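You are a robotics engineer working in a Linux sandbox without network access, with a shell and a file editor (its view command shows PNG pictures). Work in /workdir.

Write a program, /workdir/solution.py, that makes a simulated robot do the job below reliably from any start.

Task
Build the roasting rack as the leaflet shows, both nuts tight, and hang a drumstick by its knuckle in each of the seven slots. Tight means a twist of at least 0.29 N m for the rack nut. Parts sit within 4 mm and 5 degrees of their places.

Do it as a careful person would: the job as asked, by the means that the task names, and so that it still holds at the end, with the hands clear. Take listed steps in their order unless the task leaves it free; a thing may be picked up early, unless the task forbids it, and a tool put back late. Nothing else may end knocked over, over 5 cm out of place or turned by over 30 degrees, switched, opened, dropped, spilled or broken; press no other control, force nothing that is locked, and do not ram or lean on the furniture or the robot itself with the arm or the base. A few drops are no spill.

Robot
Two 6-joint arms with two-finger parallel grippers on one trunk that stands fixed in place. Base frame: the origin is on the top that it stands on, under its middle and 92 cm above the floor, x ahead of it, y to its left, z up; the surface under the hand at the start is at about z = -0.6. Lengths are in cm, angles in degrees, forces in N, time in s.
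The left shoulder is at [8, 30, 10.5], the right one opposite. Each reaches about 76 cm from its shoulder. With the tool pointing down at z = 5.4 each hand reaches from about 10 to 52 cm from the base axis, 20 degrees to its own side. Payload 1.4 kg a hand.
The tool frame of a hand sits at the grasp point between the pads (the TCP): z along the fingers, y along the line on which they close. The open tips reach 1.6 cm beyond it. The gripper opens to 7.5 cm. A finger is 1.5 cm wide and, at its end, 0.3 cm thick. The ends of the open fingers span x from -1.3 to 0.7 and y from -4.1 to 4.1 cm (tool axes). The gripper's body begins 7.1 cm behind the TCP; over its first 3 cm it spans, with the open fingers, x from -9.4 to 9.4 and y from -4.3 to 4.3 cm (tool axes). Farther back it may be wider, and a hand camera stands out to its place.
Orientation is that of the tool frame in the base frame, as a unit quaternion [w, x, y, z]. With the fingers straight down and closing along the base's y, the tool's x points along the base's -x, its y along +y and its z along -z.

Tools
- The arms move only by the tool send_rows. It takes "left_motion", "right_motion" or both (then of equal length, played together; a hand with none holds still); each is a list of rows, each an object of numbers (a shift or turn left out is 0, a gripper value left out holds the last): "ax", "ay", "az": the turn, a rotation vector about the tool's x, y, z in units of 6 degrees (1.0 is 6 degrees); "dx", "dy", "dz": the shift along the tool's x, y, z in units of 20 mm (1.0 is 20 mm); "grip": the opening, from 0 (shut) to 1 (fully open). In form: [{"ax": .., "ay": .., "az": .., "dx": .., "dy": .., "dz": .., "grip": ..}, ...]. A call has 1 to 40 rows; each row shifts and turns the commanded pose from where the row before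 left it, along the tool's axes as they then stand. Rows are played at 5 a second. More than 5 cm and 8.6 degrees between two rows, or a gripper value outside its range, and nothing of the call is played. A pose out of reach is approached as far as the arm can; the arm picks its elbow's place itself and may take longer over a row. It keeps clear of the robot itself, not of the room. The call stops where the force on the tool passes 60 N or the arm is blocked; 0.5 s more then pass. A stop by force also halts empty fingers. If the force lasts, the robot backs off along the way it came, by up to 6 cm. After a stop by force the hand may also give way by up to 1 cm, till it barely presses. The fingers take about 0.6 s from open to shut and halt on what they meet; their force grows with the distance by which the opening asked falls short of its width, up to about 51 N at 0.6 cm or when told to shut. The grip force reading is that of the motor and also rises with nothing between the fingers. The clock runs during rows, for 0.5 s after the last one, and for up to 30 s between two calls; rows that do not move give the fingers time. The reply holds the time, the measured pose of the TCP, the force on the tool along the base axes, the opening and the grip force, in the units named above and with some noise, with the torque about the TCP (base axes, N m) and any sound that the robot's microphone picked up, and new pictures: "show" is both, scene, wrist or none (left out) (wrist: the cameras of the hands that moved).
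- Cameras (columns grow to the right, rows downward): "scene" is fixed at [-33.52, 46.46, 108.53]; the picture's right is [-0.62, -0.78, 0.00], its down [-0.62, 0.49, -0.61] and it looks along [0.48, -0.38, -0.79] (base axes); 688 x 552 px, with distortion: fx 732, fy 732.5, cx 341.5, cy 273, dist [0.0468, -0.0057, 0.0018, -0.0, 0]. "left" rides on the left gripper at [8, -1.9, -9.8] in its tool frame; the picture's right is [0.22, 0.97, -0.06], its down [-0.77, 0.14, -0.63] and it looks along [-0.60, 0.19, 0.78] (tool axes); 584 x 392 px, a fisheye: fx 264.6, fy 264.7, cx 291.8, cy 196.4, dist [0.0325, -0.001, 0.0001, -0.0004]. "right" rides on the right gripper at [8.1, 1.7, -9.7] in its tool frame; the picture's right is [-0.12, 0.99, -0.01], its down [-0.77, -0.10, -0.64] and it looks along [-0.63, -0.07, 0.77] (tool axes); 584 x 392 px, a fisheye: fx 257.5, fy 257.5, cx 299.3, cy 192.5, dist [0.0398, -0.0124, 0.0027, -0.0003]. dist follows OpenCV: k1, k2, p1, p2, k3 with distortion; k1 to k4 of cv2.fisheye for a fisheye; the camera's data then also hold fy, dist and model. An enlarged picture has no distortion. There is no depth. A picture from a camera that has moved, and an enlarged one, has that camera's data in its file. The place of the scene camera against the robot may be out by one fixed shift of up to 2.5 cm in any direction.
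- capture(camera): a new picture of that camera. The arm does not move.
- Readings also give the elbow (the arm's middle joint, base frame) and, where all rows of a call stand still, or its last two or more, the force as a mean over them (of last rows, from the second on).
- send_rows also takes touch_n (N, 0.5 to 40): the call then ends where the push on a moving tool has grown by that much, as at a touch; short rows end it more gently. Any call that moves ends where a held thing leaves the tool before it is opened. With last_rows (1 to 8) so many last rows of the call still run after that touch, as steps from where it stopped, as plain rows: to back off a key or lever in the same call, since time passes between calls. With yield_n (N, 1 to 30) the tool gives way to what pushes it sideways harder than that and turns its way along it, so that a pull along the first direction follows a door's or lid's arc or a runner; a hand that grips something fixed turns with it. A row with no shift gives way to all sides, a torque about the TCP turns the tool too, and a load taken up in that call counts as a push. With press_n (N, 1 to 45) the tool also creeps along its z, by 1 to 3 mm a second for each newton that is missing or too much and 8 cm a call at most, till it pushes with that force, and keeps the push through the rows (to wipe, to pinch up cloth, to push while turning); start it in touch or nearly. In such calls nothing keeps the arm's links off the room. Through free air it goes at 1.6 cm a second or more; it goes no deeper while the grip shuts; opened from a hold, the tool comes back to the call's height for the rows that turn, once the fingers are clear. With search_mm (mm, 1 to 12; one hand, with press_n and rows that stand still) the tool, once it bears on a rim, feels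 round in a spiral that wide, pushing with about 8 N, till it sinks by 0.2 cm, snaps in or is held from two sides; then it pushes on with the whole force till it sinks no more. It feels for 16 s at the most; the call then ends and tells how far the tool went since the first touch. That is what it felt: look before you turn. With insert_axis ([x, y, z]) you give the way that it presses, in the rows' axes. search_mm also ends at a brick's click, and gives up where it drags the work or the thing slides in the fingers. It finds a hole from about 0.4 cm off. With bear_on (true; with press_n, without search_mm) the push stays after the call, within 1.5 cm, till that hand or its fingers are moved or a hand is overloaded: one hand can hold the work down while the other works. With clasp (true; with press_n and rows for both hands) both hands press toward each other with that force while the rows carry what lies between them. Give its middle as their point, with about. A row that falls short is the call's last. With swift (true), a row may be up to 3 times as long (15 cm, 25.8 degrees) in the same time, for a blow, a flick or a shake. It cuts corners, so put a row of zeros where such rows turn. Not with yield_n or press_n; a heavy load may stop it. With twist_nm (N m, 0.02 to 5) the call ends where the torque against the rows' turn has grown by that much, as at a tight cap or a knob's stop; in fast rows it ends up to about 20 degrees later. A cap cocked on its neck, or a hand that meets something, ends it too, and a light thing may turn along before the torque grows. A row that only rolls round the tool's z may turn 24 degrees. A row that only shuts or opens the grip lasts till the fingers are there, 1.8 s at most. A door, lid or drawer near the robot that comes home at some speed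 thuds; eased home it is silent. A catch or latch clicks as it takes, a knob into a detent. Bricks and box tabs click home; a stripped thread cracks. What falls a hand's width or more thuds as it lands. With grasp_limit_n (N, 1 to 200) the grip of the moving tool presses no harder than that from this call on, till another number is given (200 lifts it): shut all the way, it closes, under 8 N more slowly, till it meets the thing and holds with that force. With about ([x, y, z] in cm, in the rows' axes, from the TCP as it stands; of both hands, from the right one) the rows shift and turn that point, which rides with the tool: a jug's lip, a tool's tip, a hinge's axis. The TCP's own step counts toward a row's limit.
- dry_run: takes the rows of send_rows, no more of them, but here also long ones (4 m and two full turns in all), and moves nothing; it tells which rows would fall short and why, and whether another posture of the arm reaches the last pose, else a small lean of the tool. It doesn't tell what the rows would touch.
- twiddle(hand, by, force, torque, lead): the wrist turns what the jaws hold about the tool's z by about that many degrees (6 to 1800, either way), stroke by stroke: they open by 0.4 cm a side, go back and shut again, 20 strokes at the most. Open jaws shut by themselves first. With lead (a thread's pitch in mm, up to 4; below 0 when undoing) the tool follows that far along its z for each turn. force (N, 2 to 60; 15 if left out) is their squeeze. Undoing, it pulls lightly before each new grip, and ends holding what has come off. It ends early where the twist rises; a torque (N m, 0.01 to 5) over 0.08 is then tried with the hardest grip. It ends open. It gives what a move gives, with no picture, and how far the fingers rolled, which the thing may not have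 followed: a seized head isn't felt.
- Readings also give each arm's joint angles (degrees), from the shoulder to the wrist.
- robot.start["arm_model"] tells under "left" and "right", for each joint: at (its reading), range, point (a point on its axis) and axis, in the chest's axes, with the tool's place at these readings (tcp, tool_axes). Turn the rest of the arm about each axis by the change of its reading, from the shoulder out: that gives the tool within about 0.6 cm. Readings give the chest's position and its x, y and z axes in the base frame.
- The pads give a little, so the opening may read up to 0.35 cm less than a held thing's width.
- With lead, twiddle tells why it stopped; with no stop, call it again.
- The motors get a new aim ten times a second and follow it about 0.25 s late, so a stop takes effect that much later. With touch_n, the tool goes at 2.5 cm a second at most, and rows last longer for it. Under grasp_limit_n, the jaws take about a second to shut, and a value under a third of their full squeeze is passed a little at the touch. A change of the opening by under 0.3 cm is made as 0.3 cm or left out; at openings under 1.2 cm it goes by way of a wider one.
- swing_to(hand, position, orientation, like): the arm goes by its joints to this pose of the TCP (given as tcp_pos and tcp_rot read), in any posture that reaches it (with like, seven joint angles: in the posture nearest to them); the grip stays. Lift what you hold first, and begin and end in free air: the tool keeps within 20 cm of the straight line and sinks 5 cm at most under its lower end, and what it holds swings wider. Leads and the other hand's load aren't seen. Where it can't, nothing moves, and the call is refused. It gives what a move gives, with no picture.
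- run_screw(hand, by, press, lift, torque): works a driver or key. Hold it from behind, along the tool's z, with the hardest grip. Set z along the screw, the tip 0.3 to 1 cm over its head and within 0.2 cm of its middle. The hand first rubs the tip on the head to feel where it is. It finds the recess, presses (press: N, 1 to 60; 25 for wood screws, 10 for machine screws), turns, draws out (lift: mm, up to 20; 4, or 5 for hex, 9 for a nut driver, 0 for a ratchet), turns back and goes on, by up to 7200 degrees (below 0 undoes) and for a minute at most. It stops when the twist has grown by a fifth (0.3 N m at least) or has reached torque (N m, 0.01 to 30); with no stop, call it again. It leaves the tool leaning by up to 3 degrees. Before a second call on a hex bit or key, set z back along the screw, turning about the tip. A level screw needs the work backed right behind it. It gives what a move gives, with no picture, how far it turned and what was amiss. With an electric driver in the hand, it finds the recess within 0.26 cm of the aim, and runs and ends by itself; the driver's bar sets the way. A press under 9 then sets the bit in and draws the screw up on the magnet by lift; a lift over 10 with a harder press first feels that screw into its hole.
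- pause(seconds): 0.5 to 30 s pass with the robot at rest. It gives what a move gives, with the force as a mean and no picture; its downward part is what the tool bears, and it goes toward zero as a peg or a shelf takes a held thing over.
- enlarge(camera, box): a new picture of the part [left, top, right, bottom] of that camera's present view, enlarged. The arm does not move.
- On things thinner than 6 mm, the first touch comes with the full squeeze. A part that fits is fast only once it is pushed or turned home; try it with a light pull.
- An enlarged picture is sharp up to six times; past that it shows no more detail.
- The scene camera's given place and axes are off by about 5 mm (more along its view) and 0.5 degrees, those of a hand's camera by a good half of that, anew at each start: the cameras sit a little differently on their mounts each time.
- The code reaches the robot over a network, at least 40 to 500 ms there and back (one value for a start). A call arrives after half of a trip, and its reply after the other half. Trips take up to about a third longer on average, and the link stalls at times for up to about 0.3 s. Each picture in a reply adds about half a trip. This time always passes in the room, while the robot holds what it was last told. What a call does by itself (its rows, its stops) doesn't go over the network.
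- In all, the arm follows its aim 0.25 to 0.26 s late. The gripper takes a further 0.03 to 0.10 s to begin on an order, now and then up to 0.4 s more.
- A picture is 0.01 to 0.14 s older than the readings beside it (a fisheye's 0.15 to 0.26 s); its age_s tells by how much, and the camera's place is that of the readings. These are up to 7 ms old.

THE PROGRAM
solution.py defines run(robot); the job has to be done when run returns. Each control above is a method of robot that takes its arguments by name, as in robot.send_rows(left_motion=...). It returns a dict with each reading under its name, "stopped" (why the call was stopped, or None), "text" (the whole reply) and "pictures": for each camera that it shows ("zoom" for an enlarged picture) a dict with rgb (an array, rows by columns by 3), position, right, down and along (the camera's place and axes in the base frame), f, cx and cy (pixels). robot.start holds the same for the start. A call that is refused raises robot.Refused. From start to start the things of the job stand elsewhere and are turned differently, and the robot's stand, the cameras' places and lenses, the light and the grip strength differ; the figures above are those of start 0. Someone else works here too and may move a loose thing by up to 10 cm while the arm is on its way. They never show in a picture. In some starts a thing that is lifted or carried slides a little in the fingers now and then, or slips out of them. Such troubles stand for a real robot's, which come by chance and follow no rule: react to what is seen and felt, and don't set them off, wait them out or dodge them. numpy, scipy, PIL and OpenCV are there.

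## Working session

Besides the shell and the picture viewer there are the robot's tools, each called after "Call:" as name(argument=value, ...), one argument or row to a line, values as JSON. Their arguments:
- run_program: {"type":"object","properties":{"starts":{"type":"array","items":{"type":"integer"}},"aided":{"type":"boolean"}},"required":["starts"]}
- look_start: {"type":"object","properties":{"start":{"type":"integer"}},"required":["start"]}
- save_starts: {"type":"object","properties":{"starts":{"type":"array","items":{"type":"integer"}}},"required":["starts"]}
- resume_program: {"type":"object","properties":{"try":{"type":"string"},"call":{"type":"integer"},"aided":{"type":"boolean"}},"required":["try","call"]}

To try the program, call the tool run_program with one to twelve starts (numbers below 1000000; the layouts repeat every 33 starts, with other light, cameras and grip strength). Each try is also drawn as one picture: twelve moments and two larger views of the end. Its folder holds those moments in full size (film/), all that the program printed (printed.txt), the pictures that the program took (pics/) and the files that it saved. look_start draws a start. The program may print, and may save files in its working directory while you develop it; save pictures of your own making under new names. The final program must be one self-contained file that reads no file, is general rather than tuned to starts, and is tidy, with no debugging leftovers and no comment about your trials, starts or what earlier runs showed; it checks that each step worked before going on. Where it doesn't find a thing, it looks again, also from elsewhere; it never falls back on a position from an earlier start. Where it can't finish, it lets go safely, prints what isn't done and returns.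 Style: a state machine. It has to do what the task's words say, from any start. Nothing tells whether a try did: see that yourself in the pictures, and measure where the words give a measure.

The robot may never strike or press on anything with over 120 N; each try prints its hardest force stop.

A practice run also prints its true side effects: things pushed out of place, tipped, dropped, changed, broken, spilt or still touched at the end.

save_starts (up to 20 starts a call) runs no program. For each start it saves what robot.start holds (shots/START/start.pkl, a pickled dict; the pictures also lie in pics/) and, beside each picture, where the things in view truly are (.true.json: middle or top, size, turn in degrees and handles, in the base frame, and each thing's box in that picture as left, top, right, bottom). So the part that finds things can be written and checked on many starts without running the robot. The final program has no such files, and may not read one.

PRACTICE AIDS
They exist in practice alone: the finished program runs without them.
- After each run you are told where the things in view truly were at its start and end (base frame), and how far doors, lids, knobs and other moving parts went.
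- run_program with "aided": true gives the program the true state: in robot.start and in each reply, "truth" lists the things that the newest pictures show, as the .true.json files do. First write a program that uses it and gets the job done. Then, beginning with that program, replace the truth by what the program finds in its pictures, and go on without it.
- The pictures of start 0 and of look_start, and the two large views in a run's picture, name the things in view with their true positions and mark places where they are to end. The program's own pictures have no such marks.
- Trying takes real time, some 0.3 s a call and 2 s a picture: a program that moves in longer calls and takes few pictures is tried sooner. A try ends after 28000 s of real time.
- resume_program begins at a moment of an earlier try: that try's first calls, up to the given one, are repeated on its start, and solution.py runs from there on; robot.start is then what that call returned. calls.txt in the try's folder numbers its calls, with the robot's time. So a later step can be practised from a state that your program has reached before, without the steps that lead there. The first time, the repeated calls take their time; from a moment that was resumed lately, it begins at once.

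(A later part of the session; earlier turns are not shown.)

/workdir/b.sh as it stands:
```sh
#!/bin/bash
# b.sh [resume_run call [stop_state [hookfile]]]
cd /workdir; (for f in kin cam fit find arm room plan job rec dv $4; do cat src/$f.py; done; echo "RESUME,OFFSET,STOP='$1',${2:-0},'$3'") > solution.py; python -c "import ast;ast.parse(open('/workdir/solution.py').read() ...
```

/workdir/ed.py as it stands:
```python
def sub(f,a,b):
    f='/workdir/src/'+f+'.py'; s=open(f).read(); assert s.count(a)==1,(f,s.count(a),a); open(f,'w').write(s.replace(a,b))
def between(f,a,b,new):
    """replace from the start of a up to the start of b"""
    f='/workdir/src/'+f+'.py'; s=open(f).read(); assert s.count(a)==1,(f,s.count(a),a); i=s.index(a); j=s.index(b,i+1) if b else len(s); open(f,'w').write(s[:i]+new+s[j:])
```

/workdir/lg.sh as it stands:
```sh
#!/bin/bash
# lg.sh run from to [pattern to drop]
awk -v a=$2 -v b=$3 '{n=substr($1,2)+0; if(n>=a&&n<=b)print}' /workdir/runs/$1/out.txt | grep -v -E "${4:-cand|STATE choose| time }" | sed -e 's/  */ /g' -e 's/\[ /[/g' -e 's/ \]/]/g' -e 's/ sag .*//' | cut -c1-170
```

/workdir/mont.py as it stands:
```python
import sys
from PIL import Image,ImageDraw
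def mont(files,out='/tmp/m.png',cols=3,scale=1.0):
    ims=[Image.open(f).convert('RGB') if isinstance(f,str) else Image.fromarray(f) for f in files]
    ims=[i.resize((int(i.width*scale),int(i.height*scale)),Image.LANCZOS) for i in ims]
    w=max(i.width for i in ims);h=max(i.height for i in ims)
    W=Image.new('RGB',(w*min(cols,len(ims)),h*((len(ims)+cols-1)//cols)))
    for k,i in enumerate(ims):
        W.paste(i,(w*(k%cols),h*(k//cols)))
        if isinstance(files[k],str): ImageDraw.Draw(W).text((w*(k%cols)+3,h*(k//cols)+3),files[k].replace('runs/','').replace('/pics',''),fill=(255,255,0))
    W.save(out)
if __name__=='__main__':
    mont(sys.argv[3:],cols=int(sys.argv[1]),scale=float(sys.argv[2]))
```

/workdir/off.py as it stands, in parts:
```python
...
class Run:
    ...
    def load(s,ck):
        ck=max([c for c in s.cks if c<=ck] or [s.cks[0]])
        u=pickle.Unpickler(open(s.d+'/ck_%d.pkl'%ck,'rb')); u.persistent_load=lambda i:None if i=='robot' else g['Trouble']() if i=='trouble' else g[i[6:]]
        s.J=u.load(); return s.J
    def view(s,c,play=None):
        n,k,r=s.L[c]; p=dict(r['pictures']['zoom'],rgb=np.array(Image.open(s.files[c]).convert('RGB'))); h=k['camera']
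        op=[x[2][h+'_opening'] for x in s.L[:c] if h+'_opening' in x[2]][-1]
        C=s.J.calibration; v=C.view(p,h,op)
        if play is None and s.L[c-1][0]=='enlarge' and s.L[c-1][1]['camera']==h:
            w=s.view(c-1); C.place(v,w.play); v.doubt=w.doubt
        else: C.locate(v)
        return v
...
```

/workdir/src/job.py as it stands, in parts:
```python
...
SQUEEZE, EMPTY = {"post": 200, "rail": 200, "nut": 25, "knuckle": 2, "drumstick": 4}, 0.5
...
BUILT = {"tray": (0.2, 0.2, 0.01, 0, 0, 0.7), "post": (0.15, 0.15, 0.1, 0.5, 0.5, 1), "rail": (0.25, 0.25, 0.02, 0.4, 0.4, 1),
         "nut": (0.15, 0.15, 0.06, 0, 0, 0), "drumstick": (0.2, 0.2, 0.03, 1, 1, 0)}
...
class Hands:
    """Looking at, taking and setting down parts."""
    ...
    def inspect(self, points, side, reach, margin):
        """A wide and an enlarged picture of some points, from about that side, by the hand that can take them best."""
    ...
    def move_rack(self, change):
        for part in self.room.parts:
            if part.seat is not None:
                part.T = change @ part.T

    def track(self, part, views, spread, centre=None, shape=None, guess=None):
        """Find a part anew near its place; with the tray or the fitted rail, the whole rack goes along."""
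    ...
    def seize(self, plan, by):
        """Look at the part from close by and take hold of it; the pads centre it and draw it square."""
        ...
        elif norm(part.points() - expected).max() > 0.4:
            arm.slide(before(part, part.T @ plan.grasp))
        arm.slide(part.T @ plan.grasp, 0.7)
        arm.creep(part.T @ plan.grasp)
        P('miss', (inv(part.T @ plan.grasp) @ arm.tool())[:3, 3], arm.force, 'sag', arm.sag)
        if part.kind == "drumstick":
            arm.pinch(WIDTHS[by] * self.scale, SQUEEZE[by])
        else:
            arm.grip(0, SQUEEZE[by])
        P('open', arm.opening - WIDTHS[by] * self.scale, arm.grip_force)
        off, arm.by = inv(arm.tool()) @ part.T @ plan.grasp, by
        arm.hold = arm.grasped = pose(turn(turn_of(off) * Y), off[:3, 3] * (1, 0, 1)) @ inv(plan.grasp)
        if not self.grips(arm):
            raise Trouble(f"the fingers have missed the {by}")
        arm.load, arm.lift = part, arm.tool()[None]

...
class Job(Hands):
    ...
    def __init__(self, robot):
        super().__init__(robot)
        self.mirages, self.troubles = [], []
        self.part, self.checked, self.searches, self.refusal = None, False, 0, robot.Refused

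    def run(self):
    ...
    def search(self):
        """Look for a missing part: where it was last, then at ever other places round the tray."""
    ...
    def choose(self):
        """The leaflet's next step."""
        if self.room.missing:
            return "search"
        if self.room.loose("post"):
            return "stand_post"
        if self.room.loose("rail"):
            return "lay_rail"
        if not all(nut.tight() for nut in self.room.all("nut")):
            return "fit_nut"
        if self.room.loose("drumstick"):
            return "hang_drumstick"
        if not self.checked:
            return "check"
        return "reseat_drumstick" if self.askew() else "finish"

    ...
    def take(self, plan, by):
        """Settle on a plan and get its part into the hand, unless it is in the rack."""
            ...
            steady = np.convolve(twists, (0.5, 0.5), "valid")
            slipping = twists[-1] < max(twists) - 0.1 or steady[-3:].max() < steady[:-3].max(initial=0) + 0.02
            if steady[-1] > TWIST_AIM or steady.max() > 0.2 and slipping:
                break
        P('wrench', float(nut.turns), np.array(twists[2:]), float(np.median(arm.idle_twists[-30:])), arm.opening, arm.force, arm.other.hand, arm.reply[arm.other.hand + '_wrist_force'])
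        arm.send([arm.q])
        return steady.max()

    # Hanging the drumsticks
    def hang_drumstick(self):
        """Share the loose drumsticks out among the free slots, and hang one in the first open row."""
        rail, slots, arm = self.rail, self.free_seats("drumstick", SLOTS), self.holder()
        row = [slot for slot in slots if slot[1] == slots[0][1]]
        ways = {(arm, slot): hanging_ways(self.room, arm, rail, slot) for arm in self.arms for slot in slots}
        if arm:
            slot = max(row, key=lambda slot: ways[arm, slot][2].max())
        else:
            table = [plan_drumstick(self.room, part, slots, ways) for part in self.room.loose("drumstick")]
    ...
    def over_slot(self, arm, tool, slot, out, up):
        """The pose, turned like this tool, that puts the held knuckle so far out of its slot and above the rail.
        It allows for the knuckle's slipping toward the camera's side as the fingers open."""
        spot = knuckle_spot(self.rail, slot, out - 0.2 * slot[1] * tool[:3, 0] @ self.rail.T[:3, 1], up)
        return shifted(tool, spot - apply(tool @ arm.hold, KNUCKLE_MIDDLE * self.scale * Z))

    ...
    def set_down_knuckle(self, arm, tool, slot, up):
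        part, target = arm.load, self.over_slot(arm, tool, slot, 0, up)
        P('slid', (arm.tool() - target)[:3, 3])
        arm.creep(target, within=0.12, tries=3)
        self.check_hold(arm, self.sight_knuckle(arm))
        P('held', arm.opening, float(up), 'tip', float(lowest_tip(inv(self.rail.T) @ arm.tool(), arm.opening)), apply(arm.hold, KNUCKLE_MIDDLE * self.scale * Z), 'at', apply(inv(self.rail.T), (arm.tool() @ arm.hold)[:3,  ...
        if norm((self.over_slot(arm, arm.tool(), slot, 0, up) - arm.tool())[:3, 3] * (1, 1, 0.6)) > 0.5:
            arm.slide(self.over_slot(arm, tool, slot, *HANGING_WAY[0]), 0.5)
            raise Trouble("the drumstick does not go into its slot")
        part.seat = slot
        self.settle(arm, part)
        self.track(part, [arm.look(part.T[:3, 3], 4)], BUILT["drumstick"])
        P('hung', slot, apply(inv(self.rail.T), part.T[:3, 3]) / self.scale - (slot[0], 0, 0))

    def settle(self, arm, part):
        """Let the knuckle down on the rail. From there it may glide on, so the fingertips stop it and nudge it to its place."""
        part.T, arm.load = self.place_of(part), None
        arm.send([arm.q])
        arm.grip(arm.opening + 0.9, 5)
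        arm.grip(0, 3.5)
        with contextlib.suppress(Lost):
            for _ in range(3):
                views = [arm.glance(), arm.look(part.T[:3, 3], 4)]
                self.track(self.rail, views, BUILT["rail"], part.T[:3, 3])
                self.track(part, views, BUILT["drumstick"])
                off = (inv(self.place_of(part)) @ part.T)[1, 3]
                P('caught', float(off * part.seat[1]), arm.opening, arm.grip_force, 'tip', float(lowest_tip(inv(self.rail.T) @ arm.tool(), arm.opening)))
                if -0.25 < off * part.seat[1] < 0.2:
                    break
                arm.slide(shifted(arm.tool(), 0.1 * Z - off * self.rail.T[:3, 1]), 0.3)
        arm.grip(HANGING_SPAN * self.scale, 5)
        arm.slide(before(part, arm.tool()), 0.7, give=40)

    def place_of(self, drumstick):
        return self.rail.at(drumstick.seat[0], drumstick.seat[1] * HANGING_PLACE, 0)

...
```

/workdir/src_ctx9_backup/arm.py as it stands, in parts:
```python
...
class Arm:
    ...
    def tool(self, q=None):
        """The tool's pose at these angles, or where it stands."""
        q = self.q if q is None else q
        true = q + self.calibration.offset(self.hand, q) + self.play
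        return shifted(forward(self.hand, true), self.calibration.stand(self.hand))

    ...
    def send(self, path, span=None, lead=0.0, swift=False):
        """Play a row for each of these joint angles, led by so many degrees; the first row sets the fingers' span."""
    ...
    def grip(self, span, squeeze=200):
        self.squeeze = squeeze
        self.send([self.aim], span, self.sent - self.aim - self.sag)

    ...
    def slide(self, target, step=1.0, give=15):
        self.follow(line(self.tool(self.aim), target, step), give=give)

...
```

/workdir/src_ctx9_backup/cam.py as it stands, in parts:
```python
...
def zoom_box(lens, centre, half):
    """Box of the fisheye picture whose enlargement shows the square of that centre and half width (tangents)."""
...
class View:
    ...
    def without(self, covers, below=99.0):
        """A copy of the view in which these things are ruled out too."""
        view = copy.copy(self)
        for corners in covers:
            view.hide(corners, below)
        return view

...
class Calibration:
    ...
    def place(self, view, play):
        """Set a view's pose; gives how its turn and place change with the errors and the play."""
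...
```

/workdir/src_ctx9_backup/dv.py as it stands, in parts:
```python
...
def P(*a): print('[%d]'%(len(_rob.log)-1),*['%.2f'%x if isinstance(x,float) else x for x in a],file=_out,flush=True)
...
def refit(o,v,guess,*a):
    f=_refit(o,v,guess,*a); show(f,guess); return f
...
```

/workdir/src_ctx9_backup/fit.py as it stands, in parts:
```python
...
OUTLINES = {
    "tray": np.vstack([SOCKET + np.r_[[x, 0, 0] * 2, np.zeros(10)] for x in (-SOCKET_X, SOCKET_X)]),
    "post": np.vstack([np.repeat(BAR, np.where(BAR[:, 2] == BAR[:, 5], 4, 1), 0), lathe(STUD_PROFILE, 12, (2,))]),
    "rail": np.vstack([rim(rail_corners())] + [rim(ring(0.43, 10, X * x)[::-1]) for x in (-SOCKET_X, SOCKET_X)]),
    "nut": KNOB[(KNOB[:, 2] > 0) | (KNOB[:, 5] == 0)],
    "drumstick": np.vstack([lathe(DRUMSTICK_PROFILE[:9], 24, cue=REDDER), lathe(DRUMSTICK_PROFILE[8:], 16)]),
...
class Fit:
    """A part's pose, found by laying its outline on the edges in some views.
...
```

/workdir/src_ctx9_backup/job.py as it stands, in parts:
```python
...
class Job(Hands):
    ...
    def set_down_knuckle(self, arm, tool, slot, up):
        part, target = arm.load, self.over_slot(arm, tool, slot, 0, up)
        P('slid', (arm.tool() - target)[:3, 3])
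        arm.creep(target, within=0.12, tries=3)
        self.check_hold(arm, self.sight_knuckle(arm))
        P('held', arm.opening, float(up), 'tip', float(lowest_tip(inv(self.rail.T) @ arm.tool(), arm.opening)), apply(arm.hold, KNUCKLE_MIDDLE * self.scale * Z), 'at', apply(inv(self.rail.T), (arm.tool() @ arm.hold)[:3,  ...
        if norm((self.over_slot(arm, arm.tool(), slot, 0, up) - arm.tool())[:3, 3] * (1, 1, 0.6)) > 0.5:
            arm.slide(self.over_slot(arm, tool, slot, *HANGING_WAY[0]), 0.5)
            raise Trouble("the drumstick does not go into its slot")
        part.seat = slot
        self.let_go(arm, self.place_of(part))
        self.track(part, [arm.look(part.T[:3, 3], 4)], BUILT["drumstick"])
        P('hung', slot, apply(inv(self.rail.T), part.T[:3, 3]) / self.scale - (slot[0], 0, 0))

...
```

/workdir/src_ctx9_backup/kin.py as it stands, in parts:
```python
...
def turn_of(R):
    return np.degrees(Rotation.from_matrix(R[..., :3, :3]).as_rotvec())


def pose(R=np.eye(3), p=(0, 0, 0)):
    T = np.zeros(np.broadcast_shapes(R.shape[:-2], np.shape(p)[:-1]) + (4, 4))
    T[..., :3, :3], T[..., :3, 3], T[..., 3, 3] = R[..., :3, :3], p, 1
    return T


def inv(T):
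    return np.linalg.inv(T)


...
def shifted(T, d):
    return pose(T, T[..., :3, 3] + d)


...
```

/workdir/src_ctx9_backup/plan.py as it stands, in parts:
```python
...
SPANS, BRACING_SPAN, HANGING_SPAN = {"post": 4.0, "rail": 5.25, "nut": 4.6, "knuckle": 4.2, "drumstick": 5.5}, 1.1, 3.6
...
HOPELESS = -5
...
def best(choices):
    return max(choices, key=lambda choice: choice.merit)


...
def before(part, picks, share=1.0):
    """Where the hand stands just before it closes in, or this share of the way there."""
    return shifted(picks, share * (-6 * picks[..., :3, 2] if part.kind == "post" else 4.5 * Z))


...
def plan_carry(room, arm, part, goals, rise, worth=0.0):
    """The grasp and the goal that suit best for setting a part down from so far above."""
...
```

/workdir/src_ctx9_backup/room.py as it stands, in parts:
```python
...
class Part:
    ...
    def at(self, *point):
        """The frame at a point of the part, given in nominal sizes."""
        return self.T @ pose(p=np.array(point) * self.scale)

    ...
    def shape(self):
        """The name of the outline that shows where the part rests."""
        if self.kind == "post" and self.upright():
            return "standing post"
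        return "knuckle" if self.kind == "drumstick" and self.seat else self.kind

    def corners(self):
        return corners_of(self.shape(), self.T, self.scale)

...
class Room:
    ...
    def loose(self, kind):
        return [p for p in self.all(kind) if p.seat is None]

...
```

```bash
cd /workdir && cat > rl.py <<'E'
# rail's sideways place (cm, + = back) relative to where it was laid, at the last check before hanging and at each hang
from off import *
import sys,re,glob
for d in sorted(sum([glob.glob('runs/'+g) for g in sys.argv[1:]],[])):
    R=Run(d[5:]); J=R.load(R.cks[-1]); t=open(d+'/out.txt').read()
    if 'hung' not in t: continue
    F=[(int(m[1]),np.array(m[2].split(),float)) for m in re.finditer(r'\[(\d+)\] +fit\d+ rail \[(.*?)\]',t)]
    held=[int(m[1]) for m in re.finditer(r'\[(\d+)\] held',t)]; c0=int(re.search(r'\[(\d+)\] STATE hang',t)[1])
    J0=R.load(c0); views=[R.view(c) for c in R.calls if c0-15<c<=c0]
    f=refit(OUTLINES['tray'],views,J0.tray.T,J.scale,pose(p=J0.tray.T[:3,3]),BUILT['tray']); y=f.T[:3,1]
    ser=[[p for c,p in F if c<=h][-1] for h in [c0]+held]+[F[-1][1]]
    print(d[5:],'%.2f'%f.support,' '.join('%5.2f'%((p-f.T[:3,3])@y) for p in ser))
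E
python rl.py '035*' '031*' '030*' 2>&1 | cut -c1-130
```

```text
030_start44 0.43 -0.22 -0.18 -0.19 -0.13  0.01 -0.23 -0.18 -0.27 -0.09 -0.03
030_start46 0.41 -0.22 -0.08 -0.08 -0.20  0.03 -0.12 -0.12 -0.09 -0.04
030_start52 0.40 -0.12 -0.25 -0.27 -0.24 -0.21 -0.21 -0.26 -0.15 -0.18
030_start55 0.35 -0.32 -0.26 -0.21 -0.46 -0.19 -0.37 -0.29 -0.41 -0.21 -0.11 -0.08
030_start59 0.38  0.05 -0.42 -0.24 -0.29  0.86  1.52  2.02  2.49  2.53  2.57  2.84  2.84
030_start60 0.42 -0.02 -0.14 -0.22 -0.26 -0.17 -0.31 -0.27 -0.22 -0.02 -0.03 -0.05 -0.04
030_start62 0.33 -0.27 -0.36 -0.34 -0.36 -0.10 -0.24 -0.25 -0.25
030_start63 0.32 -0.10  0.09 -0.02 -0.22 -0.65 -0.38 -0.45 -0.49 -0.10
031_start74 0.44 -0.14 -0.14 -0.21 -0.06 -0.23 -0.31 -0.30 -0.35 -0.28
031_start75 0.30 -0.01 -0.23 -0.40 -0.22 -0.11 -0.31 -0.39 -0.35 -0.05 -0.05
031_start78 0.42 -0.08 -0.25 -0.08 -0.19 -0.19 -0.44 -0.27 -0.56 -0.09 -0.11
031_start81 0.31 -0.07 -0.36 -0.29 -0.22 -0.54 -0.22 -0.13 -0.17 -0.11
031_start82 0.25 -0.20 -0.54 -0.38 -0.03  0.01 -0.21 -0.27 -0.27 -0.19
031_start83 0.29 -0.50 -0.47 -0.39 -0.32 -0.36 -0.49 -0.47 -0.45 -0.01  0.08  0.84  0.63  0.63
031_start89 0.39 -0.08 -0.05 -0.03 -0.09 -0.24 -0.28 -0.24 -0.20 -0.10
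031_start91 0.37 -0.24 -0.22 -0.21 -0.42 -0.41 -0.27 -0.25 -0.14 -0.22
035_start83 0.36 -0.13 -0.30 -0.14 -0.18 -0.25 -0.10 -0.11 -0.07 -0.10
035_start84 0.43 -0.19 -0.21  0.30 -0.03 -0.38 -0.14 -0.08 -0.14 -0.03  0.20
035_start86 0.36 -0.38 -0.30 -0.24 -0.41 -0.35 -0.39 -0.38 -0.64 -0.10  0.03  0.04
035_start90 0.36 -0.05 -0.23  0.03 -0.02  0.16 -0.48 -0.19 -0.14 -0.11
035_start95 0.41 -0.02 -0.30 -0.17 -0.21 -0.28 -0.09 -0.15 -0.02
035_start97 0.41 -0.29 -0.47 -0.35 -0.32 -0.38 -0.31 -0.13 -0.10 -0.19 -0.18
035_start98 0.41 -0.07 -0.31 -0.59 -0.44  0.09 -0.15 -0.34 -0.38 -0.37 -0.29 -0.11 -0.14 -0.14 -0.10 -0.17
035_start99 0.37 -0.05 -0.29  0.04 -0.08 -0.00  0.06  0.09 -0.27 -0.05
```

```bash
cd /workdir
sed -n '/    def shape/,/^$/p' src/room.py; grep -n "^OUTLINES" -A6 src/fit.py | cut -c1-200; cat off.py | sed -n '/def view/,/^def\|^    def [^v]/p' | head -14; python - <<'E'
import sys; sys.path.insert(0,'/workdir')
from off import *
R=Run('031_start83'); J=R.load(775)
for c in [c for c in R.calls if 761<c<=775]:
    v=R.view(c); f=Fit(OUTLINES[J.tray.shape()],[v],J.tray.T,J.scale,pose(p=J.tray.T[:3,3]),(.4,.4,.01,0,0,1))
    print(c,'%.2f'%f.support,f.pieces,(inv(f.T)@J.rail.T)[:2,3].round(2))
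E
```

```text
    def shape(self):
        """The name of the outline that shows where the part rests."""
        if self.kind == "post" and self.upright():
            return "standing post"
        return "knuckle" if self.kind == "drumstick" and self.seat else self.kind

63:OUTLINES = {
64-    "tray": np.vstack([SOCKET + np.r_[[x, 0, 0] * 2, np.zeros(10)] for x in (-SOCKET_X, SOCKET_X)]),
65-    "post": np.vstack([np.repeat(BAR, np.where(BAR[:, 2] == BAR[:, 5], 4, 1), 0), lathe(STUD_PROFILE, 12, (2,))]),
66-    "rail": np.vstack([rim(rail_corners())] + [rim(ring(0.43, 10, X * x)[::-1]) for x in (-SOCKET_X, SOCKET_X)]),
67-    "nut": KNOB[(KNOB[:, 2] > 0) | (KNOB[:, 5] == 0)],
68-    "drumstick": np.vstack([lathe(DRUMSTICK_PROFILE[:9], 24, cue=REDDER), lathe(DRUMSTICK_PROFILE[8:], 16)]),
69-}
70:OUTLINES["knuckle"] = np.repeat(lathe(DRUMSTICK_PROFILE[10:], 16), 2, 0)
71:OUTLINES["stud"] = np.repeat(lathe(STUD_PROFILE, 12, (2,)), 2, 0)
72:OUTLINES["standing post"] = OUTLINES["post"][OUTLINES["post"][:, 2] > SOCKET_TOP]
73:OUTLINES["frame"] = np.vstack([OUTLINES["tray"]] + [OUTLINES["standing post"] + np.r_[[x, 0, SOCKET_FLOOR] * 2, np.zeros(10)]
74-                                                    for x in (-SOCKET_X, SOCKET_X)])
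75-
76-
77-def corners_of(shape, T, scale):
78-    return apply(T, OUTLINES[shape][:, :3] * scale)
79-
    def view(s,c,play=None):
        n,k,r=s.L[c]; p=dict(r['pictures']['zoom'],rgb=np.array(Image.open(s.files[c]).convert('RGB'))); h=k['camera']
        op=[x[2][h+'_opening'] for x in s.L[:c] if h+'_opening' in x[2]][-1]
        C=s.J.calibration; v=C.view(p,h,op)
        if play is None and s.L[c-1][0]=='enlarge' and s.L[c-1][1]['camera']==h:
            w=s.view(c-1); C.place(v,w.play); v.doubt=w.doubt
        else: C.locate(v)
        return v
def over(v,outline,T,s,im=None,c=(0,255,0)):
764 0.71 31 [ 0.   -0.49]
765 0.65 23 [ 0.02 -0.43]
767 0.17 23 [ 0.21 -0.68]
768 0.17 23 [-0.04 -0.72]
770 0.52 23 [-0.01 -0.38]
771 0.65 23 [ 0.02 -0.4 ]
774 0.09 46 [-0.44 -0.19]
775 0.17 23 [-0.29  1.11]
```

```bash
cd /workdir && cat > /tmp/e.py <<'E'
import sys; sys.path.insert(0,'/workdir')
from ed import *
between('job','    def settle(self','    def place_of(self','')
sub('job','        self.settle(arm, part)\n','        self.let_go(arm, self.place_of(part))\n')
sub('job','''            arm.grip(0, SQUEEZE[by])
        P('open\'''','''            arm.grip(0, SQUEEZE[by] if part.seat is None else 10)
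        P('open\'''')
sub('job','''        if self.room.loose("drumstick"):
            return "hang_drumstick"''','''        if not self.straight:
            return "straighten_rack"
        if self.room.loose("drumstick"):
            return "hang_drumstick"''')
sub('job','''        self.part, self.checked, self.searches, self.refusal = None, False, 0, robot.Refused
''','''        self.part, self.searches, self.refusal = None, 0, robot.Refused
        self.straight = self.checked = False
''')
sub('job','''    # Hanging the drumsticks
''','''    def straighten_rack(self):
        """Rock the rail back once, which levers the posts' feet to the front of their sockets.

        The rack then can't lean under the front row, whose drumsticks would glide out of slots that slope."""
        rail, back = self.rail, self.tray.T[:3, 1]
        rail.shifts, upright = rail.shifts + 1, -self.rack_lean() * back
        plan = best(plan_carry(self.room, arm, rail, shifted(rail.T, upright + back)[None], 0) for arm in self.arms)
        self.straight = plan.merit < HOPELESS or rail.shifts > 3
        if self.straight:
            return "choose"
        arm, _, _ = self.take(plan, "rail")
        self.seize(plan, "rail")
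        arm.load, tool = None, arm.tool()
        for way in (0.9, 0.1):
            arm.slide(shifted(tool, upright + way * back), 0.15)
            P('rocked', (arm.tool() - tool)[:3, 3] @ self.tray.T[:3, :3], arm.force)
        arm.send([arm.q])
        arm.grip(SPANS["rail"] * self.scale)
        arm.slide(before(rail, arm.tool()), 0.7, give=40)
        self.move_rack(pose(p=upright))
        self.straight = abs(self.rack_lean()) < 0.25
        return "choose"

    def rack_lean(self):
        """How far the rail stands behind the sockets, as seen from the front."""
        views = [view for x in (-9, 9) for view in self.inspect(self.tray.at(x, 0, 10)[:3, 3], Z - 0.7 * X, 24, 11)]
        self.track(self.rail, views, BUILT["rail"])
        fit = refit(OUTLINES["tray"], [view.without([self.rail.corners()]) for view in views], self.tray.T, self.scale,
                    pose(p=self.tray.T[:3, 3]), BUILT["tray"])
        P('lean', (inv(fit.T) @ self.rail.T)[:2, 3], turn_of(inv(fit.T) @ self.rail.T), fit.support, fit.T[:2, 3])
        return np.clip((inv(fit.T) @ self.rail.T)[1, 3], -0.5, 0.5) if fit.support > 0.5 else -0.1

    # Hanging the drumsticks
''')
E
python /tmp/e.py; cat > src/h4.py <<'E'
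def HOOK(J):
    J.straight=False; plain=Hands.let_go
    def let_go(self,arm,place):
        if arm.by!='knuckle' or arm.load.seat is None: return plain(self,arm,place)
        part,part.T=arm.load,place; slot=part.seat; box=zoom_box(arm.lens,(0,-.55),.62); g=J.rail.T; out=[]
        arm.send([arm.q]); arm.grip(HANGING_SPAN*self.scale,5); arm.load=None
        for p in [_rob.enlarge(camera=arm.hand,box=box)['pictures']['zoom'] for _ in range(6)]:
            v=J.calibration.view(p,arm.hand,arm.opening); J.calibration.place(v,arm.play); ks=[]
            for y in (1.7,2.2):
                g0=g@pose(p=np.array([slot[0],slot[1]*y,0])*J.scale)
                ks.append(Fit(OUTLINES['knuckle'],[v],g0,J.scale,g0,(.15,.3,.02,1,1,0)))
            out.append((inv(g)@max(ks,key=lambda k:k.merit).T)[1,3]/J.scale)
        P('glide',np.array(out),'rail',g[:2,3])
        arm.slide(before(part,arm.tool()),.7,give=40)
    Hands.let_go=let_go
E
./b.sh 031_start83 775 '' h4
```

```text
(no output)
```

Call:
resume_program(
  try="031_start83",
  call=775,
)

```text
start 83: the program ran to its end; ended at 1970 s after 417 calls; force stops 0; side effects: none; picture: runs/036_start83/film.png
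truly, at the start (base frame, cm): drip tray middle [19.8, -14.3, 0.6], turned -79.0 degrees; rack post middle [33.3, -1.9, 7.1], turned 93.0 degrees; rack post middle [34.4, -24.0, 7.1], turned 93.0 degrees; slotted rail middle [41.1, -12.8, 1.2], turned 92.0 degrees; chicken drumstick middle [15.7, 8.1, 1.5], turned 4.0 degrees; chicken drumstick middle [22.1, 10.1, 1.5], turned 11.0 degrees; chicken drumstick middle [30.0, 13.1, 1.5], turned -174.0 degrees; chicken drumstick middle [21.5, -42.5, 1.5], turned -175.0 degrees; chicken drumstick middle [32.3, -41.8, 1.5], turned -151.0 degrees; chicken drumstick middle [37.5, -39.2, 1.5], turned 36.0 degrees; chicken drumstick middle [47.3, -38.7, 1.5], turned 1.0 degrees; rack nut middle [35.2, -6.3, 0.7], turned 158.0 degrees; rack nut middle [35.6, -17.5, 0.7], turned 39.0 degrees; kettle middle [31.9, 35.2, 10.5], turned -77.0 degrees; kettle lid middle [31.4, 37.9, 20.6], turned to -0.0 degrees (shut 0.0, open 82.0); long chicken board middle [34.4, -41.0, -0.5], turned -87.0 degrees
truly, at the end (base frame, cm): drip tray middle [19.7, -14.5, 0.6], turned -79.0 degrees; rack post middle [17.6, -3.1, 6.7], turned 100.0 degrees; slotted rail middle [19.6, -14.5, 12.6], turned -79.0 degrees; chicken drumstick middle [22.3, -19.7, 8.4], turned 56.0 degrees; chicken drumstick middle [18.4, -17.5, 8.3], turned -80.0 degrees; chicken drumstick middle [20.2, -8.6, 8.4], turned 70.0 degrees; chicken drumstick middle [21.3, -14.3, 8.3], turned 86.0 degrees; chicken drumstick middle [17.3, -12.1, 8.3], turned -65.0 degrees; chicken drumstick middle [19.4, -23.0, 8.4], turned 131.0 degrees; chicken drumstick middle [16.5, -6.6, 8.3], turned 146.0 degrees; rack nut middle [21.8, -25.9, 13.6], turned -102.0 degrees; rack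 nut middle [17.6, -3.1, 13.6], turned 30.0 degrees; kettle lid middle [31.4, 37.9, 20.6], turned to -0.0 degrees (shut 0.0, open 82.0); kettle middle [31.9, 35.2, 10.5], turned -77.0 degrees; kettle switch middle [23.0, 30.8, 2.9], turned to 0.0 degrees (shut 0.0, open 14.0); long chicken board middle [34.4, -41.0, -0.5], turned -87.0 degrees
truly, parts that move: kettle lid turns from 0 (shut) to 82 (open) degrees: -0 at the start, -0 to -0 on the way, -0 at the end; kettle switch turns from 0 (shut) to 14 (open) degrees: 0 at the start, 0 to 0 on the way, 0 at the end; front left burner knob turns from 0 (shut) to 180 (open) degrees: 0 at the start, 0 to 0 on the way, 0 at the end
hang_drumstick: stopped in row 6 (right hand): the held thing left the tool; the commanded pose is now the measured one
Done: the rack is built and loaded.
```

```bash
cd /workdir; grep -E "lean|rocked|glide|TROUBLE|seen drum|fetch rail" runs/036_start83/out.txt | sed 's/  */ /g' | cut -c1-120; grep -A8 Traceback runs/036_start83/out.txt
```

```text
[39] glide [-1.71 -1.71 -1.71 -1.71 -1.71 -1.71] rail [ 18.77 -14.91]
[48] lean [ 0.02 -0.52] [3.33 0.04 0.02] 0.56 [ 19.23 -14.83]
[48] fetch rail [ 18.72 -14.92 13.61] right 0.94 z [ 0.54 0.07 -0.84]
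[60] rocked [0.13 0.92 0.06] [-3.5 -1.1 3.8]
[61] rocked [-0.04 0.61 0.06] [ 1.5 1.2 -2.5]
[70] lean [0.02 0.08] [1.57 0.19 0.23] 0.57 [ 19.24 -14.85]
[105] glide [-1.65 -1.65 -1.65 -1.65 -1.66 -1.65] rail [ 19.31 -14.8 ]
[143] glide [-1.76 -1.76 -1.76 -1.76 -1.76 -1.76] rail [ 19.27 -14.83]
[161] TROUBLE hang_drumstick stopped in row 6 (right hand): the held thing left the tool; the commanded pose is now the 
[215] glide [-1.73 -1.75 -1.76 -1.75 -1.75 -1.75] rail [ 19.23 -14.81]
[253] glide [1.81 1.8 1.8 1.8 1.8 1.8 ] rail [ 19.2 -14.85]
[298] glide [1.84 1.84 1.84 1.85 1.85 1.85] rail [ 19.01 -14.86]
[356] glide [2.26 2.27 2.26 2.27 2.26 2.27] rail [ 19.08 -14.94]
[372] seen drumstick (5.8, 1) [ 5.81 1.85 -0.08]
[372] seen drumstick (2.9, -1) [ 2.91 -1.8 0.03]
[372] seen drumstick (8.7, -1) [ 8.72 -1.74 0.06]
[372] seen drumstick (-2.9, -1) [-2.86 -1.76 -0. ]
[372] seen drumstick (-8.7, -1) [-8.67 -1.61 0. ]
[372] seen drumstick (0.0, 1) [ 0.02 1.88 -0.08]
[372] seen drumstick (-5.8, 1) [-5.77 2.42 -0.11]
[400] glide [1.69 1.91 1.92 1.92 1.92 1.91] rail [ 19.05 -14.86]
[416] seen drumstick (5.8, 1) [ 5.74 1.83 -0.06]
[416] seen drumstick (2.9, -1) [ 2.86 -1.82 0.03]
[416] seen drumstick (8.7, -1) [ 8.66 -1.74 0.02]
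[416] seen drumstick (-2.9, -1) [-2.93 -1.84 0.04]
[416] seen drumstick (-8.7, -1) [-8.73 -1.62 0.03]
[416] seen drumstick (0.0, 1) [-0.03 1.87 -0.09]
[416] seen drumstick (-5.8, 1) [-5.88 1.9 -0.09]
```

```bash
cd /workdir; python - <<'E'
import sys; sys.path.insert(0,'/workdir')
from ed import *
sub('job','out - 0.2 * slot[1] * tool','out - 0.08 * slot[1] * tool')
import pickle,re
for n in ('035_start95','035_start97','031_start83'):
    L=pickle.load(open('/workdir/runs/%s/log.pkl'%n,'rb'))
    for i,(nm,k,r) in enumerate(L):
        m=re.search(r'out of reach[^\n]*',r.get('text',''))
        if m: print(n[-2:],i,m[0][50:150],[round(x) for x in r['right_tcp_pos']],[round(x) for x in r['left_tcp_pos']])
E
python jq.py 035_start95 899 914 | cut -c1-110; ./lg.sh 035_start95 898 930 'cand|STATE| time |seen|fit' | cut -c1-110
```

```text
95 903 w 6 (row 6: the arm would meet the other arm; short by 0.9 cm and 0.0 degrees) [17, 21, 5] [27, 32, 29]
95 912 w 7 (row 7: the arm would meet the other arm; short by 0.9 cm and 0.0 degrees) [17, 21, 4] [27, 32, 29]
95 925 w 3 (row 3: the arm would meet the other arm; short by 0.5 cm and 0.0 degrees) [16, 21, 7] [27, 32, 29]
95 933 w 7 (row 7: the arm would meet the other arm; short by 0.9 cm and 0.0 degrees) [17, 21, 4] [27, 32, 29]
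95 942 w 7 (row 7: the arm would meet the other arm; short by 0.8 cm and 0.0 degrees) [17, 21, 4] [27, 32, 29]
95 944 w 1 (row 1: the arm would meet the other arm; short by 0.3 cm and 0.0 degrees) [17, 21, 4] [27, 32, 29]
95 960 w 1 (row 1: the arm would meet the other arm; short by 0.6 cm and 0.0 degrees) [17, 21, 8] [27, 32, 29]
95 968 w 7 (row 7: the arm would meet the other arm; short by 1.1 cm and 1.0 degrees) [17, 21, 4] [27, 32, 29]
95 976 w 6 (row 6: the arm would meet the other arm; short by 0.7 cm and 0.0 degrees) [16, 21, 5] [27, 32, 29]
95 993 w 5 (row 5: the arm would meet the other arm; short by 0.7 cm and 0.0 degrees) [16, 21, 5] [27, 32, 29]
97 1125 w 19 (row 19: the arm would meet the robot's body; short by 0.9 cm and 1.0 degrees) [9, -16, 7] [27, 33, 29]
97 1138 w 17 (row 17: the arm would meet the robot's body; short by 0.5 cm and 0.0 degrees) [9, -17, 7] [27, 34, 28]
97 1144 w 12 (row 12: the arm would meet the robot's body; short by 0.5 cm and 1.0 degrees) [9, -17, 7] [27, 34, 28]
97 1150 w 13 (row 13: the arm would meet the robot's body; short by 0.7 cm and 1.0 degrees) [9, -17, 7] [26, 34, 28]
97 1163 w 23 (row 23: the arm would meet the robot's body; short by 0.4 cm and 3.0 degrees) [9, -17, 7] [27, 33, 28]
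97 1168 w 10 (row 10: the arm would meet the robot's body; short by 0.4 cm and 2.0 degrees) [8, -16, 7] [27, 33, 28]
97 1173 w 14 (row 14: the arm would meet the robot's body; short by 0.4 cm and 2.0 degrees) [9, -16, 7] [27, 33, 28]
97 1186 w 16 (row 16: the arm would meet the robot's body; short by 0.7 cm and 2.0 degrees) [9, -17, 7] [26, 33, 29]
83 1376 w 7 (row 7: the arm would meet the robot's body; short by 0.3 cm and 0.0 degrees) [5, -7, 4] [26, 34, 29]
83 1384 w 6 (row 6: the arm would meet the robot's body; short by 0.6 cm and 0.0 degrees) [5, -7, 4] [26, 34, 29]
899 r 1 q 0.3 -14.1 99.2 83.0 9.3 -82.0 | c-q -0.1 0.4 0.2 -0.2 0.6 -0.0 | p 29.6 -22.9 21.4 | F 1 -0 -0 tz 0.
900 r 32 q 80.6 42.3 58.7 54.6 1.7 36.8 | c-q 0.2 0.6 0.2 -0.3 -0.2 0.3 | p 16.5 20.6 7.8 | F -1 -2 -0 tz 0.03
903 r 6 q 80.6 42.3 65.5 46.8 2.1 37.1 | c-q -0.1 0.1 3.1 -3.1 0.6 -0.2 | p 16.5 21.1 5.0 | F -0 2 2 tz 0.02 o
906 r 13 q 70.8 19.5 65.4 70.6 4.2 11.8 | c-q -0.3 -0.7 0.5 0.1 0.3 -0.6 | p 19.1 8.6 19.9 | F 1 2 2 tz 0.04 o
907 r 1 q 70.8 19.5 65.4 70.6 4.2 11.8 | c-q -0.3 -0.7 0.5 0.1 0.2 -0.6 | p 19.1 8.6 19.9 | F 0 2 1 tz -0.01 o
908 l 3 q 5.2 -20.0 83.4 85.5 0.1 0.1 | c-q 0.1 -0.3 0.2 0.5 -0.2 -0.4 | p 26.8 31.9 28.8 | F 1 0 2 tz 0.01 op
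909 r 11 q 78.3 48.4 46.0 64.8 8.5 36.2 | c-q 0.1 1.0 -1.0 0.4 0.2 0.3 | p 16.7 20.8 8.2 | F -2 -7 -2 tz -0.06
912 r 7 q 78.3 48.0 56.7 54.8 8.8 36.5 | c-q -0.2 0.9 0.5 -0.9 0.2 0.3 | p 16.6 20.9 3.8 | F 1 2 1 tz -0.05 op
914 r 13 q 78.1 44.4 53.2 61.8 6.9 28.2 | c-q 0.0 -0.4 1.8 -1.6 -0.6 -0.6 | p 16.5 19.3 8.1 | F 1 5 1 tz 0.00 
[898] fetch knuckle [18.33 18.85 1.79] right 0.46 z [-0.02 0.36 -0.93]
[905] TROUBLE hang_drumstick the right arm fell short
[906] fetch knuckle [18.36 18.75 1.89] right 0.89 z [-0.13 0.31 -0.94]
[913] TROUBLE hang_drumstick the right arm fell short
[920] adopt drumstick [18.37 18.79 1.9] [-0.39 0.92 -0.09] 0.54 0.88
[920] fetch knuckle [18.37 18.79 1.9] right 0.67 z [0.17 0.27 -0.95]
[927] TROUBLE hang_drumstick the right arm fell short
[928] fetch knuckle [18.36 18.78 1.93] right 1.42 z [-0.13 0.31 -0.94]
```

```bash
cd /workdir && sed -n '1,12p' src/room.py; sed -n '/    def choose_rests/,$p' src/room.py
```

```text
# ----------------------------------------------------------------- the room
BOARD, UNKNOWN_HEIGHT, ELBOW_ROOM, WRISTS_APART, CUPBOARD_FRONT, CUPBOARD_HEIGHT = 0.8, 23, 13, 19.5, 34, 49
SPACE = np.array([(-30, -95, 0), (80, 75, 60)])
TIP_ALLOWANCE = np.repeat([1.3, 0.9, 0.5], [4, 4, 6])
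# Rounded boxes that cover each part: centre, half sizes, rounding.
SOLIDS = {
    "tray": [solid for side in (-1, 1) for solid in (
        ((0, side * (TRAY_HALF[1] - 0.3), TRAY_RIM / 2), (TRAY_HALF[0] - 0.3, 0, TRAY_RIM / 2 - 0.3), 0.3),
        ((side * (TRAY_HALF[0] - 0.3), 0, TRAY_RIM / 2), (0, TRAY_HALF[1] - 0.3, TRAY_RIM / 2 - 0.3), 0.3),
        ((side * SOCKET_X, 0, SOCKET_TOP / 2), (0.75, 0.75, SOCKET_TOP / 2 - 0.3), 0.3))],
    def choose_rests(self):
        """Turn each arm's resting pose outward, as far as there is room."""
        for arm in self.arms:
            rests = arm.rest + np.outer(range(0, 36, 5), SIDE[arm.hand] * np.eye(6)[0])
            arm.rest = rests[np.cumprod(self.to_surroundings(*arm.balls(rests[1:], FULL_OPENING)).min(1) > 1).sum()]

    def to_surroundings(self, centres, radii):
        return ndimage.map_coordinates(self.field, np.moveaxis(centres - SPACE[0], -1, 0), order=1, mode="nearest") - radii

    def to_parts(self, centres, radii, skip):
        """The gap, up to 5 cm, between each of these balls and the parts."""
        gaps = np.full(centres.shape[:-1], 5.0)
        for solid in [s for p in self.parts if p not in skip for s in p.solids()]:
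            reach = abs(solid[0][:3, :3]) @ solid[1] + solid[2] + 5 + radii[:, None]
            near = np.nonzero((abs(centres - solid[0][:3, 3]) < reach).all(-1))
            gaps[near] = np.minimum(gaps[near], distance(solid, centres[near]) - radii[near[-1]])
        return gaps

    def overlap(self, part, T, skip):
        return -self.to_parts(apply(T, part.balls[:, :3]), part.balls[:, 3], [part, *skip]).min()

    def vacant(self, part, poses, skip=()):
        """Those of these poses in which there is room for a part."""
        centres, radii = np.array([apply(T, part.balls[:, :3]) for T in poses]), part.balls[:, 3]
        return poses[np.minimum(self.to_parts(centres, radii, [part, *skip]), self.to_surroundings(centres, radii)).min(1) > 0.7]

    def gaps(self, arm, q, span=None, skip=(), beside=None):
        """Gaps by row of joint angles, kind of obstacle and ball of the arm.

        The other arm is at rest, or at all the angles given beside. A missing post or rack may stand anywhere."""
        def from_upper(shoulder):
            offsets = (centres - shoulder[:, None, :3, 3]) @ shoulder[:, :3, :3]
            return norm(offsets - np.clip(offsets, 0, UPPER * Z)) - radii - 5.6

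        other, frames, (centres, radii) = arm.other, chain(arm.hand, q), arm.balls(q, span)
        beside = other.rest[None] if beside is None else beside
        (others, sizes), spare = other.balls(beside, FULL_OPENING), 3.5 if norm(beside - other.rest).max() <= 1 else 1
        apart = spatial.distance.cdist(centres.reshape(-1, 3), others.reshape(-1, 3)) - np.tile(sizes, len(others))
        apart = np.minimum(apart.min(1).reshape(len(q), -1) - radii - spare, from_upper(chain(other.hand, beside[:1])[1]))
        wrists = spatial.distance.cdist(frames[4][:, :3, 3], chain(other.hand, beside)[4][:, :3, 3]).min(1, keepdims=True)
        wrist_out = ((frames[5] - frames[0])[:, :3, 3] * frames[0][:, :3, 0]).sum(1)
        floor = POST_LENGTH + 2 if any(p.kind in ("post", "tray") for p in self.missing) else BOARD
        return np.stack([self.to_parts(centres, radii, [arm.load, *skip]), self.to_surroundings(centres, radii),
                         centres[..., 2] - floor - radii, apart, wrists - WRISTS_APART + 0 * radii,
                         np.where(np.arange(len(radii)) < N_HAND_BALLS, from_upper(frames[1]), wrist_out[:, None] - 2)], 1)

    def clearance(self, arm, q):
        return self.gaps(arm, q).min((1, 2))

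    def comfort(self, arm, stages, span, skip, beside=None, give=0):
        """From 0 (barely) to 1 (easily), or below 0: how well the arm can take each choice of pose in all its stages.

        In a stage with give, the joints may fall short by so many degrees."""
        angles = [arm.angles(poses) for poses in stages]
        comfort = np.minimum((slack(np.array(angles)).T + give).min(1) / 12, 1)
        for q in angles:
            live = comfort > 0
            if live.any():
                gaps = self.gaps(arm, q[live], span, skip, beside).min(1)
                gaps[:, :len(TIP_ALLOWANCE)] += TIP_ALLOWANCE
                comfort[live] = np.minimum(comfort[live], gaps.min(1) / 1.5)
        return comfort

    def roomy(self, arm, poses):
        """Joint angles for those of these poses that lie in free air, and their indices."""
        q = arm.angles(poses)
        k = np.nonzero(slack(q) > 2)[0]
        k = k[self.clearance(arm, q[k]) > 2.5] if len(k) else k
        return q[k], k

    def route(self, arm, goal):
        """Joint angles that lead to the goal through free air; near its ends the way may be as tight as they are."""
        ends, beside = np.array([arm.aim, goal]), arm.other.aim[None]
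        room, trees = self.gaps(arm, ends, beside=beside).min(2), ([ends[:1]], [ends[1:]])

        def allowed(q, margin):
            needed = (room - 0.3 + 0.05 * margin * effort(q[:, None], ends)[..., None]).min(1)
            return (self.gaps(arm, q, beside=beside).min(2) > np.minimum(needed, margin)).all(1)

        def free(a, b, margin):
            q = np.linspace(a, b, 3 + int(effort(a, b)))
            return allowed(q[::5], margin).all() and allowed(q, margin).all()

        def shortened(way, margin):
            k = next(k for k in range(len(way) - 1, 0, -1) if k == 1 or free(way[0], way[k], margin))
            return [way[k]] + (shortened(way[k:], margin) if k < len(way) - 1 else [])

        if free(*ends, 2):
            return [goal]
        for margin, spread in zip(*combinations((2, 1, 1, 0.6, 0.6), (6, 12, 25, 45))):
            aside = self.random.normal(0, spread, (600, 6)) * (1, 1, 1, 0.5, 0.5, 1) * (self.random.random((600, 6)) < 0.6)
            aside[:, 3] -= aside[:, 1] + aside[:, 2]
            twigs = [self.random.choice([way[-1] for way in tree], 200) for tree in trees]
            vias = np.clip(self.random.permutation(np.vstack([np.linspace(*ends, 200), *twigs])) + aside, LOW + 1, HIGH - 1)
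            vias = vias[allowed(vias, margin + 0.3)][:80]
            for via in vias[np.argsort(effort(vias[:, None], ends).sum(1))]:
                ways = []
                for tree in trees:
                    way = min(tree, key=lambda w: effort(w[-1], via))
                    if free(way[-1], via, margin):
                        ways.append(np.vstack([way, via]))
                        tree.append(ways[-1])
                if len(ways) == 2:
                    return shortened(np.vstack([ways[0], ways[1][-2::-1]]), margin)
        raise Trouble("there is no free way")

    def viewpoints(self, arm, target, side, reach):
        """Joint angles from which the camera sees the target from about that side and distance, with their faults."""
        n = 1200
        sides = unit(unit(side) + self.random.normal(0, 0.25, (n, 3)))
        eyes = target + sides * reach * self.random.uniform(0.85, 1.4, (n, 1))
        rays = unit(np.c_[self.random.uniform(-0.3, 0.3, n), self.random.uniform(-0.75, -0.45, n), np.ones(n)])
        aimed = turn(unit(np.cross(sides, rays)), np.degrees(np.arccos(-(rays * sides).sum(1))))
        cameras = pose(turn(sides, self.random.uniform(0, 360, n)) @ aimed, eyes)
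        q, k = self.roomy(arm, cameras @ inv(arm.calibration.camera(arm.hand)))
        faults = norm(eyes[k] - target - unit(side) * reach) + 0.03 * norm(q - arm.aim) + 10 * bool(arm.load)
        return [(fault, arm, angles) for fault, angles in zip(faults, q)]
```

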